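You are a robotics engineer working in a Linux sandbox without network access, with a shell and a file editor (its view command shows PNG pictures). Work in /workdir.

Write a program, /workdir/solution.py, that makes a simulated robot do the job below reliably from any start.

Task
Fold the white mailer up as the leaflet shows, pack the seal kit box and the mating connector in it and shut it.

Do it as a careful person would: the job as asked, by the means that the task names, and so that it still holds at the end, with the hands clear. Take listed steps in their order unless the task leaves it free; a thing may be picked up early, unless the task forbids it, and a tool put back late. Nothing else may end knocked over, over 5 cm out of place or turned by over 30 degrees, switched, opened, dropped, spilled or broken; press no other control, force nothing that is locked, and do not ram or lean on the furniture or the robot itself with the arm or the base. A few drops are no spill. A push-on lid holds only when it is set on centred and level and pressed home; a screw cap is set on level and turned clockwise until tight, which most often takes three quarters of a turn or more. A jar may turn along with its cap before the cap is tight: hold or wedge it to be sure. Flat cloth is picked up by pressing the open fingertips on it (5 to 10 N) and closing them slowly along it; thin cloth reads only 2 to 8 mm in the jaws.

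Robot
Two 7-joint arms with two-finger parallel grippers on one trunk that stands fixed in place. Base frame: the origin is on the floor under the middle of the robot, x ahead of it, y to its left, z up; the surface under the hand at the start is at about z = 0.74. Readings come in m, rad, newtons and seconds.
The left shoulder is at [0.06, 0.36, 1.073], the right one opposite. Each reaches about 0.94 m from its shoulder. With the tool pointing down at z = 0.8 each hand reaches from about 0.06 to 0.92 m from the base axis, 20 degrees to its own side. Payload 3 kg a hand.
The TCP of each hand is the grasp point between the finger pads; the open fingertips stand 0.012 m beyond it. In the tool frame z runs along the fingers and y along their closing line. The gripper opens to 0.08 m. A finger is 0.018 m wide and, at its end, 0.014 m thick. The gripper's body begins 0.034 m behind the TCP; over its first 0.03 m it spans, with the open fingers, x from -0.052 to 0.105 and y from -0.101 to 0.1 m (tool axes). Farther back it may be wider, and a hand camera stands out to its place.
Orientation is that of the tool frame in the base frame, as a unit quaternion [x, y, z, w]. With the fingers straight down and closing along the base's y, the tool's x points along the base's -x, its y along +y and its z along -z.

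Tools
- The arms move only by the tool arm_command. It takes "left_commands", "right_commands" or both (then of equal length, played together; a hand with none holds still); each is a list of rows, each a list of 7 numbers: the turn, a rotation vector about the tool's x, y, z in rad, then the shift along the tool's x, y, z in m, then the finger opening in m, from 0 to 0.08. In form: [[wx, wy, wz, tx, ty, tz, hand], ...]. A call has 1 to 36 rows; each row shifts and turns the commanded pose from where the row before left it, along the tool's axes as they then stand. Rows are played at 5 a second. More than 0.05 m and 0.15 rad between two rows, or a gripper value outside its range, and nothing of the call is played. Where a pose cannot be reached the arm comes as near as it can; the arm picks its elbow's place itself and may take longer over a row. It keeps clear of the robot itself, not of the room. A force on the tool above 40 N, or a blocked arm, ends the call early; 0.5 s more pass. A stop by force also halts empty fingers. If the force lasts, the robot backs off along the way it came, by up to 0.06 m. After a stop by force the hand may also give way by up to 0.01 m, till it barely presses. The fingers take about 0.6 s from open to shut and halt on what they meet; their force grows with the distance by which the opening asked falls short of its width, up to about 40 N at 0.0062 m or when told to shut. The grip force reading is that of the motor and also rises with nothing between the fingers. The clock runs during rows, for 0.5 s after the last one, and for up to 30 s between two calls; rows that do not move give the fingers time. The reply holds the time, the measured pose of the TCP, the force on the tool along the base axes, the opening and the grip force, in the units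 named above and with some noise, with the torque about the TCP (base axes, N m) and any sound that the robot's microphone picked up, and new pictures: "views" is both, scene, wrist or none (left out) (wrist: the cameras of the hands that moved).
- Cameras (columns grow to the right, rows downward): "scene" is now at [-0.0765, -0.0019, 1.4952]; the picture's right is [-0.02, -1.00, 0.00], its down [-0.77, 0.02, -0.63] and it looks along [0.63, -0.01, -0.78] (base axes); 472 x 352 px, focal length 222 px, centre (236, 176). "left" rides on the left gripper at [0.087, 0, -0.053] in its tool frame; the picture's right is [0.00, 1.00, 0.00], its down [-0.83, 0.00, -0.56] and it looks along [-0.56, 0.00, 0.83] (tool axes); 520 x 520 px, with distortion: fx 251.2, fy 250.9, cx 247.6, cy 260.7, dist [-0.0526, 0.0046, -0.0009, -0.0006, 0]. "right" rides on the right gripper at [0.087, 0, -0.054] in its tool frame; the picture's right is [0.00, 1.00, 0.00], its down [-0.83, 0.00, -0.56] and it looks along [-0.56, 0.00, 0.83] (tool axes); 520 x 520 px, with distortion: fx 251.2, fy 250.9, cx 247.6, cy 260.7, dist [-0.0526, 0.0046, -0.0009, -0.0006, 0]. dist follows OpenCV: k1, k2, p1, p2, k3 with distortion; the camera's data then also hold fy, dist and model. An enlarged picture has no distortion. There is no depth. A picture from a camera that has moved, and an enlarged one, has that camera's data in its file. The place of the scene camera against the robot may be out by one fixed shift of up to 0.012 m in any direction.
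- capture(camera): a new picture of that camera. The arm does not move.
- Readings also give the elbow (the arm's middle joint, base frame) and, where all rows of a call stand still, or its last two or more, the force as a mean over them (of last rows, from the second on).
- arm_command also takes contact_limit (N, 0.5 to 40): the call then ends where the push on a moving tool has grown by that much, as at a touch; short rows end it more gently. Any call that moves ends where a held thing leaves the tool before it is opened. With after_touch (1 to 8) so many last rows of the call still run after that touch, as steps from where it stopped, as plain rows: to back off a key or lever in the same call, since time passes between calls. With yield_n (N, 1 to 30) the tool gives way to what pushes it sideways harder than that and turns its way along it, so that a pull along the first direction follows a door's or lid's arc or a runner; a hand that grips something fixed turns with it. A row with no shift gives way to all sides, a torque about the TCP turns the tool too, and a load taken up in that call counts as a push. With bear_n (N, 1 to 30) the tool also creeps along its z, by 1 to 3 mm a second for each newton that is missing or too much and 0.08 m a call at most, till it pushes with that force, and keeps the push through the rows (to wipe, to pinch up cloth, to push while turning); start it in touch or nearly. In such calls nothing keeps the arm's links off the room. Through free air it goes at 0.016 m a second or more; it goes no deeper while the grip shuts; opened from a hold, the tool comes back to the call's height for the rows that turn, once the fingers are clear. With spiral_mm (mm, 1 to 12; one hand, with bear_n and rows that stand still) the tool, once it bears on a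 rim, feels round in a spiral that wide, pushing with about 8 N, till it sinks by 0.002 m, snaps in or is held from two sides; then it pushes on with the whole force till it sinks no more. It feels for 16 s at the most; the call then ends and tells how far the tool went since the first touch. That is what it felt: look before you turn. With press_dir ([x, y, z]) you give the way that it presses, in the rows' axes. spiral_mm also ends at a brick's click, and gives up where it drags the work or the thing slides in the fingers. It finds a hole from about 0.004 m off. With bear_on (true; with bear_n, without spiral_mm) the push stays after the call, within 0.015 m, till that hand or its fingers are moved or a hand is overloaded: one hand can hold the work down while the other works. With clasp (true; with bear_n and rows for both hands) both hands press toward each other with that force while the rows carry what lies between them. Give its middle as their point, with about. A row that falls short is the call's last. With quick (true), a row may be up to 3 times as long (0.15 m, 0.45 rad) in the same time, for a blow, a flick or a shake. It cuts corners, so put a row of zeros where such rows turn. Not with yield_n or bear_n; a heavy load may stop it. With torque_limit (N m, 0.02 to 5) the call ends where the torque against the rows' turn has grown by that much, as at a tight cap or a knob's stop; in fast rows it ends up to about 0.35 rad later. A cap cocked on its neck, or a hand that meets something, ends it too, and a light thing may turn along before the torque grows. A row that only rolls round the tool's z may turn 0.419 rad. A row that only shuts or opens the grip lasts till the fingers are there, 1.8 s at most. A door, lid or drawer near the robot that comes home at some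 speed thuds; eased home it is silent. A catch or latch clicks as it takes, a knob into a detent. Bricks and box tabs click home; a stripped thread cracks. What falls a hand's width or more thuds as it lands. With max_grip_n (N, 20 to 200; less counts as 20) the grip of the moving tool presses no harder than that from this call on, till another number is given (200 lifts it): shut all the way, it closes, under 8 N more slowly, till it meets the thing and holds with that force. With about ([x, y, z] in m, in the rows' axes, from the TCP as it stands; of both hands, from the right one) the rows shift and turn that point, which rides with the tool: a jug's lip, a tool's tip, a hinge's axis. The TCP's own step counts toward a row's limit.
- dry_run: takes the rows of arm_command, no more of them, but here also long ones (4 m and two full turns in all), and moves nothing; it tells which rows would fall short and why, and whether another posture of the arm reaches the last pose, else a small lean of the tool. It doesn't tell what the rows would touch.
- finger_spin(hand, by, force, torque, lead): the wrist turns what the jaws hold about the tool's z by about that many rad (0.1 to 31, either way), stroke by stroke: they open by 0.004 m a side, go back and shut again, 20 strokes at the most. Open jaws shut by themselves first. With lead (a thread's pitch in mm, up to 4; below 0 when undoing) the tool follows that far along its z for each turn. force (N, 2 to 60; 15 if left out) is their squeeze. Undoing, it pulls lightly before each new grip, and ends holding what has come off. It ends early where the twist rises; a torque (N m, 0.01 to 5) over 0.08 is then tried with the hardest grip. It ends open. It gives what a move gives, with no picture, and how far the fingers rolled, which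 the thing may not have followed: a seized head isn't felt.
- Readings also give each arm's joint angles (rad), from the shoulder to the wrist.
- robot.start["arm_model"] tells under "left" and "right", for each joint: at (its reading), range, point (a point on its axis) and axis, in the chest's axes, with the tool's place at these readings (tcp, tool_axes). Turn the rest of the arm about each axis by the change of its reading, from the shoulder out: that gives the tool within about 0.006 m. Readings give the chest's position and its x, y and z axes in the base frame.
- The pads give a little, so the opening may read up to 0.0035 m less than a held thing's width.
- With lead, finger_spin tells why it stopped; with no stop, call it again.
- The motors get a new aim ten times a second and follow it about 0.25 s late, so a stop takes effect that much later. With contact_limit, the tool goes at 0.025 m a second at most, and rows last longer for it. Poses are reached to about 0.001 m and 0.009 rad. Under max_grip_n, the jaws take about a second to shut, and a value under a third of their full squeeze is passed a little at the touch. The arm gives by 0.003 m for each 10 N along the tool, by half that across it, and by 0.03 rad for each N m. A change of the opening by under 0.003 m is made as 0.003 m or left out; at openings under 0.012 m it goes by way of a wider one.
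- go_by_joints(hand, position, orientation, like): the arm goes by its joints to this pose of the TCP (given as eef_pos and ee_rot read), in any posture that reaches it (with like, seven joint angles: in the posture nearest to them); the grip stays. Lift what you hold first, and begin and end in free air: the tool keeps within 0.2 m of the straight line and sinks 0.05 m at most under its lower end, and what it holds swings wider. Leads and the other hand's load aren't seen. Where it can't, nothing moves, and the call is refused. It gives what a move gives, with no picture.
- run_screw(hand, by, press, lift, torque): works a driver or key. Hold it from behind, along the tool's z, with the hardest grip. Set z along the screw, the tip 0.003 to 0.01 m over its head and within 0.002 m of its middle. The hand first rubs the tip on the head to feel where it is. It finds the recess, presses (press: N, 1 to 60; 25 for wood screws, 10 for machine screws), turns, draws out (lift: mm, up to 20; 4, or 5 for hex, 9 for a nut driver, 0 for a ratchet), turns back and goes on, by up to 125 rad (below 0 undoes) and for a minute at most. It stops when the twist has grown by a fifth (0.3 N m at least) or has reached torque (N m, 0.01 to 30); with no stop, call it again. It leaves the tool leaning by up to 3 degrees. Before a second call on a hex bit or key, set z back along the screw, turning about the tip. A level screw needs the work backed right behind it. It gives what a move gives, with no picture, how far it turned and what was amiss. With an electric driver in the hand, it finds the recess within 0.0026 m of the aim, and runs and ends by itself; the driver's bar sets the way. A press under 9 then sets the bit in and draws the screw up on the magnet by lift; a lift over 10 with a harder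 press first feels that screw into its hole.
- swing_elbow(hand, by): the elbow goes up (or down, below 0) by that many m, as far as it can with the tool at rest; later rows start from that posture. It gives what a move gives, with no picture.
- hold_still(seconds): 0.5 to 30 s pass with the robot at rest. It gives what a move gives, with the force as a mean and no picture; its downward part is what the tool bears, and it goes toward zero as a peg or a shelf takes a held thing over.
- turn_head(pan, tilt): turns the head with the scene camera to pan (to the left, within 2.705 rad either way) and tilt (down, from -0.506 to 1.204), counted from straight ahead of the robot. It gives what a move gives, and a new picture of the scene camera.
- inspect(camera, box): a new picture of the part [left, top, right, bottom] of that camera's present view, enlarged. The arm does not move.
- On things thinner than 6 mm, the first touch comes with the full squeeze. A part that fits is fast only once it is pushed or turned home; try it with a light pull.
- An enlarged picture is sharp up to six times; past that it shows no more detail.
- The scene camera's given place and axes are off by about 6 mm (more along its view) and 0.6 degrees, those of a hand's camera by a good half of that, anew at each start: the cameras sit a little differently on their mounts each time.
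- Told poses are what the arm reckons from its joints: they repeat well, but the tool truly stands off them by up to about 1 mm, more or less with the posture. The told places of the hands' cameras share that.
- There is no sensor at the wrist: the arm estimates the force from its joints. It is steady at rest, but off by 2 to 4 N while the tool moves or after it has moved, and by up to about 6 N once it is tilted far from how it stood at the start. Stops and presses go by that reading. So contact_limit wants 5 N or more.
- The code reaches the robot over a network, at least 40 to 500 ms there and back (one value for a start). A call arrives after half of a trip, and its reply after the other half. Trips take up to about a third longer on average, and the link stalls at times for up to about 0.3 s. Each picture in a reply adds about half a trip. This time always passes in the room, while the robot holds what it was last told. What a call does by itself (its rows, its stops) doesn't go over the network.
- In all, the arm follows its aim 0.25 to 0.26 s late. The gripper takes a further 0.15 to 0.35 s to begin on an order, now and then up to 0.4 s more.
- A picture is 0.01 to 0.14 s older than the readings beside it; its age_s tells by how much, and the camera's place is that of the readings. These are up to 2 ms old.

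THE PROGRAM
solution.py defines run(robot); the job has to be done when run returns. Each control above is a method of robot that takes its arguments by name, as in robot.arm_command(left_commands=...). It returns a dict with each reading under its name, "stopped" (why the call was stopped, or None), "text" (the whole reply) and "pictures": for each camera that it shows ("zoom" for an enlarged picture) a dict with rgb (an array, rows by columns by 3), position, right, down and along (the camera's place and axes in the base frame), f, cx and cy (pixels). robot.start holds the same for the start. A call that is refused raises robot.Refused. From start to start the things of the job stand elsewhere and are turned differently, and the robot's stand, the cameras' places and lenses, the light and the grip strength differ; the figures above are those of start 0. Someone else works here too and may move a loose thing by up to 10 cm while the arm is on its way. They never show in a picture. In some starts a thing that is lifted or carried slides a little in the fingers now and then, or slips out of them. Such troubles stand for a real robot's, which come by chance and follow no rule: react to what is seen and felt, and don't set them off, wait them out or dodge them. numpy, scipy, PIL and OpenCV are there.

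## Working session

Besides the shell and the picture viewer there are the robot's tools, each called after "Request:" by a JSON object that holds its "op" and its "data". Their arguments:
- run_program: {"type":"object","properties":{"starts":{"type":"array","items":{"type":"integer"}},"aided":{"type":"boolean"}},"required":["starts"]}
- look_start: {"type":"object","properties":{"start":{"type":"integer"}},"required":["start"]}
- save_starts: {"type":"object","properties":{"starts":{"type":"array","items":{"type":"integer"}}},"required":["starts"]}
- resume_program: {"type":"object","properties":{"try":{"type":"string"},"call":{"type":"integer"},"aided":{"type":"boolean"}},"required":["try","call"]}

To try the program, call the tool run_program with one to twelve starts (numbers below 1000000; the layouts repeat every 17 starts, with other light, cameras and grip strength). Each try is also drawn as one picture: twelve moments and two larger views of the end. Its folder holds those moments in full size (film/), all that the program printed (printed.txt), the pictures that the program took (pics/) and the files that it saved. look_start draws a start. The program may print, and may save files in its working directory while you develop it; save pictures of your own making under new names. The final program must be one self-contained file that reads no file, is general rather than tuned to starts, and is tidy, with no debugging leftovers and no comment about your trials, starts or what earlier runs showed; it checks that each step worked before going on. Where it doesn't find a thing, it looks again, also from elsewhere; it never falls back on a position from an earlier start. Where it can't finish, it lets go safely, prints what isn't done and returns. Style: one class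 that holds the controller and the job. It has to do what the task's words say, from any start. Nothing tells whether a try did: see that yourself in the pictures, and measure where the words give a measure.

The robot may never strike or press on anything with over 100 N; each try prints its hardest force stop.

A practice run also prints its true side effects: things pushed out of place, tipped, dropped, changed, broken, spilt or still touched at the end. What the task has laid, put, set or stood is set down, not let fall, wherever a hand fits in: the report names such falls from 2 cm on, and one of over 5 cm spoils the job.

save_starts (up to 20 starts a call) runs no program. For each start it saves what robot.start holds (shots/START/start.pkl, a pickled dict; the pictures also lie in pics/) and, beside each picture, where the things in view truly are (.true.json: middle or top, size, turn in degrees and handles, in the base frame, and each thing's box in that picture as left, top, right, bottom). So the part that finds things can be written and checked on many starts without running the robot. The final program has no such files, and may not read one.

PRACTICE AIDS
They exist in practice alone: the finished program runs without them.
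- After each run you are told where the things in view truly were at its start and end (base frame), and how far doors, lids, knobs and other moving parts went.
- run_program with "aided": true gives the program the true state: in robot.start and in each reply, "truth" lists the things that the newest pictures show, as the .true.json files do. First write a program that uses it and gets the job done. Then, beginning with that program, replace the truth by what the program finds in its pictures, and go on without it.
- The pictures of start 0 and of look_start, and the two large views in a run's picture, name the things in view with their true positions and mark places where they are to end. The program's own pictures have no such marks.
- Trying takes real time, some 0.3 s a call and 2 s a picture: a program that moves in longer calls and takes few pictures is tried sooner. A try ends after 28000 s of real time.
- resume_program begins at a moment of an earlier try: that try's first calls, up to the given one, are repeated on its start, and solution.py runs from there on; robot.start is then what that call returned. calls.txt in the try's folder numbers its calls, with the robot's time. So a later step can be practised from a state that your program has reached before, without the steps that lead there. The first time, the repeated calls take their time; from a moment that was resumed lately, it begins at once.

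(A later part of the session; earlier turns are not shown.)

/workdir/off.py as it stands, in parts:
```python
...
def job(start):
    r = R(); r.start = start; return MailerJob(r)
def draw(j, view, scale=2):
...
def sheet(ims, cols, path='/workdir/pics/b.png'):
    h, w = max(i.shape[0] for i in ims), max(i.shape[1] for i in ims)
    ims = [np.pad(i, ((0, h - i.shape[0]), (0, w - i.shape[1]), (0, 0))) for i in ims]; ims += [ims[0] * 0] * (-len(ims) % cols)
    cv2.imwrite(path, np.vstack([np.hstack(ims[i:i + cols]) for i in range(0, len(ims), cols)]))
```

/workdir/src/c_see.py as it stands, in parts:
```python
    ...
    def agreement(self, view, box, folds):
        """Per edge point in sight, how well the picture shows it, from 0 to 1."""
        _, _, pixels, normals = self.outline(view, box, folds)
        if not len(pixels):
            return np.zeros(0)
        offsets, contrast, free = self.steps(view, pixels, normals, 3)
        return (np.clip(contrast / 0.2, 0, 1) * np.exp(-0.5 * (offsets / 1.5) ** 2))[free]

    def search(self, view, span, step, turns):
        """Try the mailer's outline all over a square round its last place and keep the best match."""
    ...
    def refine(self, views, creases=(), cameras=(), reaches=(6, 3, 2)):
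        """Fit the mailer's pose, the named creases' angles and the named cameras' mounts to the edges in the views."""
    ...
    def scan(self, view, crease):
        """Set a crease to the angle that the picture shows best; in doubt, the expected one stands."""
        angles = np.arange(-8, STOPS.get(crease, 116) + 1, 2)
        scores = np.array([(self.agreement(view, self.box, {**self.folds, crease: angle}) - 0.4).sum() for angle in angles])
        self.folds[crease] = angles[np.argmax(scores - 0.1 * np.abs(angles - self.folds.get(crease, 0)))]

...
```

```bash
cd /workdir && python3 - <<'E'
import json,cv2,numpy as np,glob
np.set_printoptions(precision=0,suppress=True,linewidth=200)
# colour of the connector (largest strongly saturated orange blob) and of brownish areas in the pictures used for spotting
import re
for d in sorted(glob.glob('runs/060_*'))+sorted(glob.glob('runs/059_*')):
    out=d[5:]+': '
    fs=sorted(glob.glob(d+'/pics/*_right.png'))[2:4]+sorted(glob.glob(d+'/pics/*_zoom.png'))[2:5]
    for f in fs:
        im=cv2.cvtColor(cv2.imread(f),cv2.COLOR_BGR2HSV)
        m=np.uint8((im[...,0]>=3)&(im[...,0]<=19)&(im[...,1]>100)&(im[...,2]>25))
        m=cv2.morphologyEx(m,cv2.MORPH_OPEN,np.ones((3,3)))
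        n,lab,st,_=cv2.connectedComponentsWithStats(m)
        for k in range(1,n):
            if st[k,4]>120:
                p=im[lab==k]; out+=f" {f[-9:-8]}:{st[k,4]}({int(np.median(p[:,0]))},{int(np.percentile(p[:,1],20))}-{int(np.percentile(p[:,1],80))})"
    print(out[:400])
E
```

```text
060_start0:  r:990(11,175-216) r:4153(17,122-130) r:4994(17,118-128) r:2206(11,175-221) _:662(11,176-225) _:3666(17,126-138) _:3669(17,126-138)
060_start1:  r:950(11,177-232) r:2665(16,141-146) r:245(17,123-143) r:6387(16,135-146) r:123(16,121-148) r:2419(11,197-227) _:3272(17,137-143)
060_start10:  r:739(11,158-228) r:1841(16,134-145) r:702(16,127-141) r:2658(16,136-147) r:730(16,131-142) r:785(16,136-144) r:21252(16,132-139) r:164(17,124-174) _:5690(17,138-146) _:5694(17,138-146)
060_start13:  r:783(11,168-221) r:3432(17,118-124) r:493(17,116-122) r:3754(17,119-125) r:336(17,118-125) r:2001(11,177-216) _:566(11,165-222) _:2680(16,116-124) _:2647(16,116-125)
060_start15:  r:476(11,159-212) r:2955(17,118-129) r:364(17,115-127) r:3845(17,117-129) r:144(17,116-129) r:2226(11,183-221) r:353(18,115-127) r:1906(17,117-129) _:143(18,118-130) _:5357(18,125-134) _:5563(18,124-134)
060_start16:  r:683(12,167-220) r:132(19,108-112) r:2818(19,113-119) r:172(19,107-112) r:1031(19,108-114) r:606(19,112-117) r:2144(12,188-219)
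060_start8:  r:719(11,162-215) r:1719(17,119-129) r:217(17,115-126) r:4175(17,119-127) r:2200(11,183-216) _:653(11,162-214) _:4453(18,120-126) _:4418(18,120-126)
060_start9:  r:433(11,144-212) r:2006(19,126-134) r:302(19,124-129) r:441(19,123-129) r:3211(19,120-131) r:2324(12,176-219) r:374(19,122-129) r:230(19,124-129) r:2523(19,121-127) r:151(19,124-131) r:163(19,125-129) r:124(19,124-129) _:633(11,158-224) _:4648(18,131-138) _:4630(18,131-139)
059_start1:  r:969(11,174-229) r:2662(16,140-145) r:265(17,124-142) r:6479(16,134-146) r:127(16,120-146) r:1411(11,180-227) r:189(17,120-151) r:168(17,116-141)
059_start14:  r:507(11,161-214) r:1306(17,107-114) r:456(17,110-117) r:5047(17,108-118) r:277(17,108-113) r:2431(11,166-215) _:940(18,108-116) _:1374(17,113-125) _:205(18,108-119) _:2403(18,110-122) _:202(18,108-118) _:3583(17,110-120) _:292(11,157-217)
059_start2:  r:1105(11,172-224) r:2596(18,132-138) r:622(18,129-137) r:1861(18,135-140) r:350(18,130-138) r:2194(11,177-221) r:139(18,121-138) _:4868(18,131-137) _:4878(18,131-138) _:3760(18,131-138) _:447(11,159-229)
059_start5:  r:1042(12,173-221) r:2361(18,117-122) r:199(18,116-124) r:2905(18,118-126) r:2149(11,181-219) _:341(11,158-219) _:686(11,181-225) _:5542(17,126-133)
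059_start6:  r:291(11,140-207) r:3440(17,130-141) r:343(18,123-135) r:3392(18,130-141) r:2186(11,181-222) r:3743(18,131-141) _:3098(18,131-139) _:3083(18,131-139) _:776(18,132-139) _:233(11,143-216)
059_start9:  r:407(11,140-215) r:278(19,124-130) r:1694(19,126-134) r:121(19,126-129) r:3090(19,120-132) r:166(19,126-131) r:2351(12,177-221) r:673(19,126-132) r:2484(19,124-129) r:204(19,128-133) r:713(19,126-132) r:122(19,128-133) _:652(11,157-223) _:638(11,160-224) _:4840(18,131-139)
```

```bash
cd /workdir && cat show.py ev.py; grep -n "spot\|Trouble" runs/060_start1/printed.txt | cut -c1-160 | tail -8; ls runs/060_start1/pics | grep right | tail -6; grep -n -B3 -A6 "near the other" runs/060_start0/printed.txt | cut -c1-330 | head -30
```

```text
exec(open('off.py').read())
ims=[]
def load(f):
    d=pickle.load(open(f,'rb')); v=d['view']; v['grey']=np.float32(v['rgb'].mean(2))
    j=job(pickle.load(open('shots/12/start.pkl','rb'))); j.box,j.folds,j.far=d['box'],d['folds'],d['far']
    return j,v,d
for f in sys.argv[1:]:
    j,v,d=load(glob.glob('runs/'+f+'.pkl')[0])
    if d['truth']: j.box=d['truth'][0]; j.folds={**j.folds,**d['truth'][1]}
    ims.append(draw(j,v,1.4))
sheet(ims,3)
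"""ev.py [PATTERN] [k=v ...]: rerun the saved looks."""
import sys, os
os.environ['OMP_NUM_THREADS']='1'
exec(open('off.py').read())
cv2.setNumThreads(1)
WRONG = 0
for a in sys.argv[2:]: exec(a)
START=pickle.load(open('shots/12/start.pkl','rb'))
def one(f):
    d=pickle.load(open(f,'rb')); v=d['view']; v['grey']=np.float32(v['rgb'].mean(2))
    if not d['truth'] or d['by'] in ('survey',): return None
    j=job(START); j.box,j.folds,j.far=d['box'],dict(d['folds']),d['far']; cre=d['creases']
    if np.linalg.norm((d['truth'][0]-d['box'])[:3,3])>20: return None
    if WRONG: j.box=j.box@shift(*WRONG,0)
    j.close_up=lambda: v
    j.search(v,15,3,(-4,-2,0,2,4)); j.refine([v])
    for c in cre: j.scan(v,c)
    j.refine([v],cre,reaches=(3,2))
    D=np.linalg.inv(j.box)@d['truth'][0]; s=j.agreement(v,j.box,j.folds)
    T={**d['folds'],**d['truth'][1]}
    return f,d['by']+':'+','.join(cre),np.r_[D[:2,3],yaw_of(D)],s.mean(),len(s),{c:j.folds[c]-T.get(c,0) for c in cre}
if __name__=='__main__':
    from multiprocessing import Pool
    R=[r for r in Pool(2).map(one,sorted(glob.glob('runs/'+sys.argv[1]+'/look*.pkl'))) if r]
    G={}
    for r in R: G.setdefault(r[1],[]).append(r)
    for k,g in G.items():
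        E=np.array([r[2] for r in g]); A=np.array([r[3] for r in g])
        print(f'{k[:44]:44s} n={len(g):2d} mean',E.mean(0),'max',np.abs(E).max(0),f'agree {A.min():.2f}..{A.max():.2f} pts {min(r[4] for r in g)}',*[f"{c}={np.round([r[5][c] for r in g]).astype(int)}" for c in g[0][5]])
167:#170 spot seal kit box scene [494.3 419.7] [-2.7 -3.3  4.4] (0.749, 0, array([-403.2,    5.4]))
170:#173 spot seal kit box left [501.2 424.8] [4.2 1.8 0.9] (0.749, 0, array([-403.2,    5.4]))
181:#184 spot seal kit box left [502.2  37.2] [6.2 1.2 1.3] (0.752, 0, array([-16.3,   1.4]))
186:#188 spot mating connector scene [ 384.6 -420.9] [ 5.6  1.1 -5.6] (0.75, 0, array([ 440.7, -119.6]))
189:#191 spot mating connector right [ 383.5 -422.3] [ 4.5 -0.3 -0.7] (0.75, 0, array([ 440.7, -119.6]))
200:#202 spot mating connector right None None (0.753, 0, array([31.6, -7. ]))
203:Trouble in packing the mating connector: the mating connector is not seen in the mailer
208:#209 spot mating connector scene [501.8 -12.1] [13.8 -0.1  0.6] (0.753, 0, array([31.6, -7. ]))
012_right.json
012_right.png
231_right.json
231_right.png
243_right.json
243_right.png
179-  #183 [482] fold_ears:771 l: e=[ 0  0 -1] F=[-4  1  1] g=0.0 z=36.4 | bw=88 fw=89 off(1.0,-0.2,-0.2) tilt=1
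180-  #184 [486] fold_ears:772 l: e=[0 1 0] F=[0 0 2] g=0.0 z=38.1 | bw=90 be+=103 fw=90 off(0.4,0.0,0.1) tilt=2
181-  #185 [493] fold_ears:773 l: e=[1 0 0] F=[-3 -2  1] g=0.0 z=34.4 q=[-0.   0.6  0.5  2.5  0.6 -0.4 -0.1] | be+=50 fw=90 off(1.0,0.0,-0.0) tilt=2
182:  #186 [497] fold_ears:775 l: e=[0 0 0] F=[-4 -1  1] g=0.0 z=27.8 q=[ 0.4  0.6  0.2  2.4  0.6 -0.4  0.1] | bw=90 be+=138 fw=88 off(0.0,0.2,0.2) !! stopped in row 12 (left hand): the arm was blocked (arm near the other arm); the commanded pose is now the measured one
183:Trouble in folding the left side: a move ended early (stopped in row 12 (left hand): the arm was blocked (arm near the other arm); the commanded pose is now the measured one)
184:  #187 [499] withdraw:1051 l: e=[0 0 0] F=[-3 -3  1] g=30.1 z=97.1 q=[ 0.5  0.3  0.2  2.5  0.7 -0.3  0.1] | bw=89 be+=77 fw=88 off(0.4,-0.6,0.4) !! stopped in row 9 (left hand): the arm was blocked (arm near the other arm); the commanded pose is now the measured one
185-  #188 [503] withdraw:1051 r: e=[-1  0 -1] F=[ 2  3 -2] g=32.8 z=213.0 | bw=89 be+=77 fw=88 off(-0.1,0.0,-0.0)
186-  #189 [506] rest:552 l: e=[ 2  0 -1] F=[-3  0  0] g=30.1 z=198.5 r: e=[0 1 0] F=[ 3  2 -2] g=32.8 z=199.5 | be+=77 off(0.0,0.0,-0.0)
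187-  rest: extra calls 1
188-#191 look21 s5 0.80/388 moved=1.2 at=[520.5  19.5] -90 off(0.5,-0.5,0.3) outer+=0/0 back=91/nan lid=-1/nan | be+=77
189-  #192 [516] take_front_wall:737 r: e=[ 0  0 -1] F=[ 1  0 -1] g=44.8 z=108.7 | bw=89 be+=77 fw=88 off(0.5,-0.5,0.3)
190-  agree approach 0.79/276
```

```bash
cd /workdir && grep -h "s11 \|s9\* " runs/060_*/printed.txt runs/059_*/printed.txt | cut -c1-170
```

```text
#288 look33 s9* 0.77/228 moved=1.7 at=[520.5  20.2] -89 off(-0.8,0.5,-0.5) wing+=100/nan | bw=89 fw=90 tf=66 w-=100
#311 look38 s11 0.69/183 moved=5.2 at=[510.6   1.2] -174 off(-0.0,-2.2,1.0) lid=93/91 tuck=88/88 | bw=91 fw=89 lid=91 tf=88 w+=98
#236 look28 s9* 0.78/181 moved=2.1 at=[494.6  19.6] -89 off(-0.8,0.4,-0.7) wing+=100/nan | bw=89 fw=89 tf=68 w-=100
#260 look33 s11 0.76/208 moved=7.8 at=[507.    4.6] -176 off(-0.0,-0.4,-0.2) lid=84/91 tuck=90/88 | bw=91 fw=89 lid=91 tf=88 w+=98
#234 look26 s9* 0.59/191 moved=12.1 at=[533.6  20.9] -90 off(-1.1,-12.6,0.1) wing+=99/nan | bw=89 fw=89 lid=-4 tf=67 w-=98
#265 look33 s11 0.78/209 moved=8.6 at=[508.9   5.3] -175 off(0.2,-0.4,-0.0) lid=87/91 tuck=89/88 | bw=91 fw=89 lid=91 tf=88 w+=96 w-=95
#222 look27 s9* 0.80/228 moved=1.0 at=[522.4  19.6] -90 off(-0.4,-2.4,-0.3) wing+=100/nan | bw=89 fw=89 tf=67 w-=101
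#246 look32 s11 0.79/212 moved=5.3 at=[510.3   3.9] -176 off(1.9,-0.3,-0.3) lid=84/91 tuck=90/88 | bw=91 fw=89 lid=91 tf=88 w+=98
#250 look33 s11 0.79/212 moved=0.1 at=[510.2   3.9] -176 off(1.9,-0.3,-0.3) lid=84/91 tuck=90/88 | bw=91 fw=89 lid=91 tf=88 w+=98
#262 look35 s11 0.79/181 moved=0.5 at=[510.5   4.1] -176 off(1.7,-1.0,-0.2) lid=92/91 tuck=88/88 | bw=91 fw=89 lid=91 tf=88 w+=98
#227 look27 s9* 0.81/229 moved=3.2 at=[520.4  16.9] -91 off(-1.7,-1.5,0.4) wing+=100/nan | bw=89 fw=89 tf=67 w-=101
#251 look32 s11 0.82/185 moved=3.1 at=[513.    1.6] -174 off(2.0,-1.6,0.1) lid=88/91 tuck=88/88 | bw=91 fw=89 lid=91 tf=88 w+=99
#240 look27 s9* 0.65/186 moved=4.3 at=[521.6  21.6] -89 off(-0.1,-1.7,-0.7) wing+=98/nan | bw=89 fw=89 lid=-3 tf=67 w-=97
#264 look32 s11 0.78/194 moved=8.5 at=[506.7   2.2] -176 off(-0.6,0.2,-0.7) lid=92/91 tuck=82/88 | bw=91 fw=89 lid=91 tf=88 w+=96
#235 look26 s9* 0.78/226 moved=1.9 at=[519.6  18.4] -90 off(-0.8,-0.6,0.2) wing+=100/nan | bw=89 fw=89 t-=92 tf=68 w-=101
#259 look31 s11 0.80/210 moved=2.9 at=[510.1   0.8] -176 off(0.7,-1.3,-0.2) lid=86/91 tuck=88/88 | bw=91 fw=89 lid=91 tf=88 w+=98
```

```bash
cd /workdir && cat > /tmp/t.py <<'E'
exec(open('off.py').read())
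def load(f):
    d=pickle.load(open(f,'rb')); v=d['view']; v['grey']=np.float32(v['rgb'].mean(2))
    j=job(pickle.load(open('shots/12/start.pkl','rb'))); j.box,j.folds,j.far=d['box'],dict(d['folds']),d['far']
    return j,v,d
ims=[]
for f in ['060_start15/look32','060_start13/look26']:
    j,v,d=load('runs/'+f+'.pkl')
    j.search(v,15,3,(-4,-2,0,2,4)); j.refine([v])
    for c in d['creases']: j.scan(v,c)
    j.refine([v],d['creases'],reaches=(3,2))
    print(j.folds)
    ims.append(draw(j,v,1.5))
    j.box=d['truth'][0]; j.folds={**d['folds'],**d['truth'][1]}
    print(j.agreement(v,j.box,j.folds).mean())
    ims.append(draw(j,v,1.5))
sheet(ims,2)
E
python3 /tmp/t.py
```

```text
{'front': 88, 'back': np.float64(90.64943221104761), 'tip': 0, 'lid': np.float64(83.63711019247181), 'front ear+': 90, 'back ear+': 90, 'outer+': np.float64(89.12534077586375), 'top+': 90, 'inner+': 90, 'front ear-': 90, 'back ear-': 90, 'outer-': np.float64(89.31022525328284), 'top-': 90, 'inner-': 90, 'tuck': np.float64(90.23969265195839), 'wing-': np.float64(102.50044470327362), 'wing+': np.float64(100.19499860275195)}
0.7192037553483307
{'front': 88, 'back': np.float64(90.66260221236296), 'tip': 0, 'lid': np.float64(-2.450727737892613), 'front ear+': 90, 'back ear+': 90, 'outer+': np.float64(89.55753429328871), 'top+': 90, 'inner+': 90, 'front ear-': 90, 'back ear-': 90, 'outer-': np.float64(89.28166398587402), 'top-': 90, 'inner-': 90, 'tuck': np.float64(68.17792006961707), 'wing-': np.float64(102.25618995999028), 'wing+': np.float64(98.60273911520245)}
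0.627903408515875
```

View /workdir/pics/b.png

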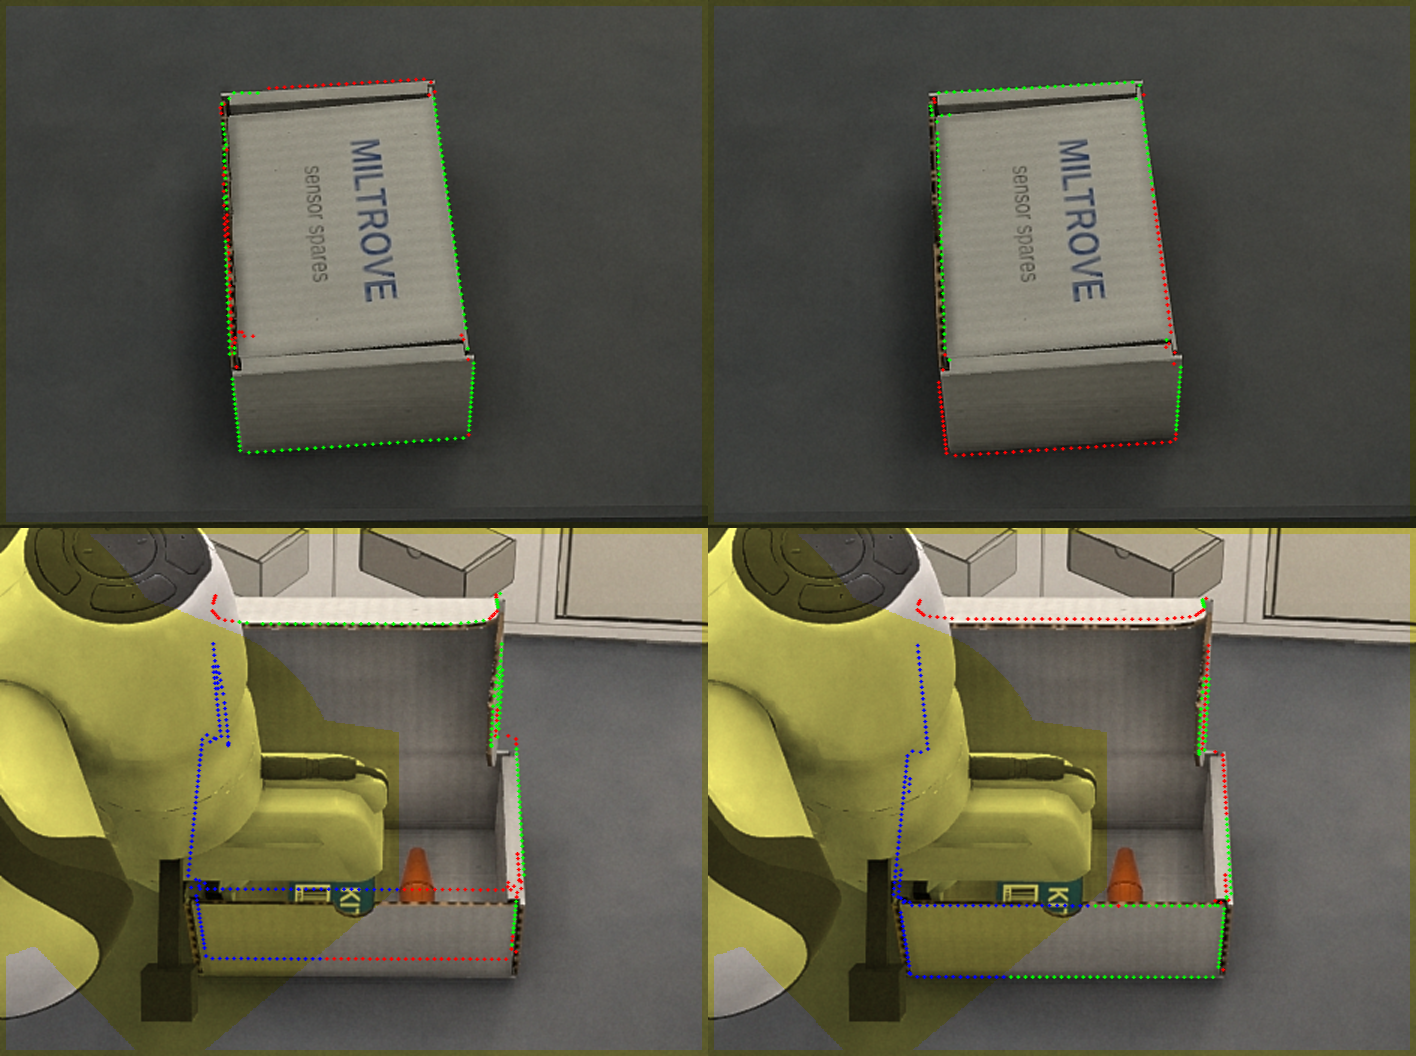

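```bash
cd /workdir && ls runs/060_start0/ runs/060_start0/film; ls runs/060_start0/pics | grep png | tr '\n' ' '; python3 - <<'E'
import cv2, numpy as np
a=cv2.imread('runs/060_start1/pics/243_right.png'); b=cv2.imread(sorted(__import__('glob').glob('runs/060_start8/pics/*_right.png'))[-1])
cv2.imwrite('pics/b.png',np.hstack([a,b]))
E
grep -h "fold_ears:775 l" runs/060_*/printed.txt runs/059_*/printed.txt | cut -c1-170
```

```text
runs/060_start0/:
calls.txt
film
film.png
look01.pkl
look02.pkl
look03.pkl
look04.pkl
look05.pkl
look06.pkl
look07.pkl
look08.pkl
look09.pkl
look10.pkl
look11.pkl
look12.pkl
look13.pkl
look14.pkl
look15.pkl
look16.pkl
look17.pkl
look18.pkl
look19.pkl
look20.pkl
look21.pkl
look22.pkl
look23.pkl
look24.pkl
look25.pkl
look26.pkl
look27.pkl
look28.pkl
look29.pkl
look30.pkl
look31.pkl
look32.pkl
look33.pkl
look34.pkl
look35.pkl
look36.pkl
look37.pkl
look38.pkl
pics
printed.txt
solution.py
state00.pkl
state01.pkl
state02.pkl
state03.pkl
state04.pkl
state05.pkl
state06.pkl
state07.pkl
state08.pkl
state09.pkl
state10.pkl
state11.pkl

runs/060_start0/film:
00_0s.png
01_23s.png
02_46s.png
03_85s.png
04_129s.png
05_172s.png
06_275s.png
07_369s.png
08_516s.png
09_726s.png
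10_817s.png
11_919s.png
000_left.png 000_right.png 000_scene.png 002_scene.png 003_scene.png 004_zoom.png 007_left.png 008_right.png 010_left.png 011_right.png 014_zoom.png 015_scene.png 016_zoom.png 017_zoom.png 020_left.png 035_zoom.png 036_zoom.png 039_right.png 055_zoom.png 056_zoom.png 057_zoom.png 061_right.png 075_zoom.png 076_zoom.png 077_zoom.png 081_right.png 096_zoom.png 097_zoom.png 107_zoom.png 113_zoom.png 120_zoom.png 127_zoom.png 129_zoom.png 150_zoom.png 152_zoom.png 164_zoom.png 167_zoom.png 170_zoom.png 186_zoom.png 214_zoom.png 216_zoom.png 219_zoom.png 229_zoom.png 232_zoom.png 235_zoom.png 248_zoom.png 269_zoom.png 270_zoom.png 273_left.png 279_zoom.png 285_left.png 288_zoom.png 289_zoom.png 292_right.png 298_zoom.png 303_right.png 307_zoom.png 309_zoom.png 325_zoom.png 327_zoom.png 335_zoom.png 340_zoom.png 342_zoom.png 347_zoom.png 349_zoom.png 360_zoom.png   #186 [497] fold_ears:775 l: e=[0 0 0] F=[-4 -1  1] g=0.0 z=27.8 q=[ 0.4  0.6  0.2  2.4  0.6 -0.4  0.1] | bw=90 be+=138 fw=88 off(0.0,0.2,0.2) !! stopped in row 12 (left
  #200 [541] fold_ears:775 l: e=[ 1 -1  0] F=[ 0 -3  2] g=0.0 z=27.3 q=[ 0.5  0.6  0.2  2.4  0.5 -0.3  0.2] | bw=89 be+=147 fw=88 off(0.6,1.0,0.1)
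  #142 [477] fold_ears:775 l: e=[0 0 0] F=[ 1  1 -2] g=0.0 z=28.8 q=[ 0.6  0.6  0.   2.5  0.3 -0.4  0.5] | bw=90 be+=152 fw=88 off(2.2,0.2,-0.0)
  #129 [436] fold_ears:775 l: e=[0 0 0] F=[ 2 -2 -1] g=0.0 z=28.8 q=[ 0.5  0.6  0.2  2.4  0.6 -0.3  0.1] | bw=90 be+=150 fw=88 off(0.2,0.0,-0.0)
  #140 [410] fold_ears:775 l: e=[1 0 0] F=[-1  0  0] g=0.0 z=28.6 q=[ 0.5  0.6  0.2  2.4  0.6 -0.3  0.1] | bw=90 be+=148 fw=88 off(-0.4,1.2,0.4)
  #134 [439] fold_ears:775 l: e=[0 0 0] F=[ 1 -2  2] g=0.0 z=28.2 q=[ 0.5  0.6  0.2  2.4  0.6 -0.3  0.2] | bw=90 be+=150 fw=88 off(0.0,0.8,0.2)
  #133 [429] fold_ears:775 l: e=[ 1 -1  0] F=[0 2 0] g=0.0 z=28.4 q=[ 0.5  0.6  0.2  2.4  0.6 -0.3  0.1] | bw=90 be+=149 fw=88 off(1.0,0.0,-0.0)
  #144 [449] fold_ears:775 l: e=[ 0 -1  0] F=[-4 -2  0] g=0.0 z=28.7 q=[ 0.5  0.6  0.1  2.4  0.4 -0.3  0.3] | bw=90 be+=149 fw=88 off(0.0,-0.2,0.2)
  #146 [452] fold_ears:775 l: e=[-1  0  0] F=[ 0 -4  1] g=0.0 z=28.9 q=[ 0.5  0.6  0.2  2.4  0.6 -0.3  0.1] | bw=90 be+=152 fw=89 off(1.0,-1.0,0.5)
```

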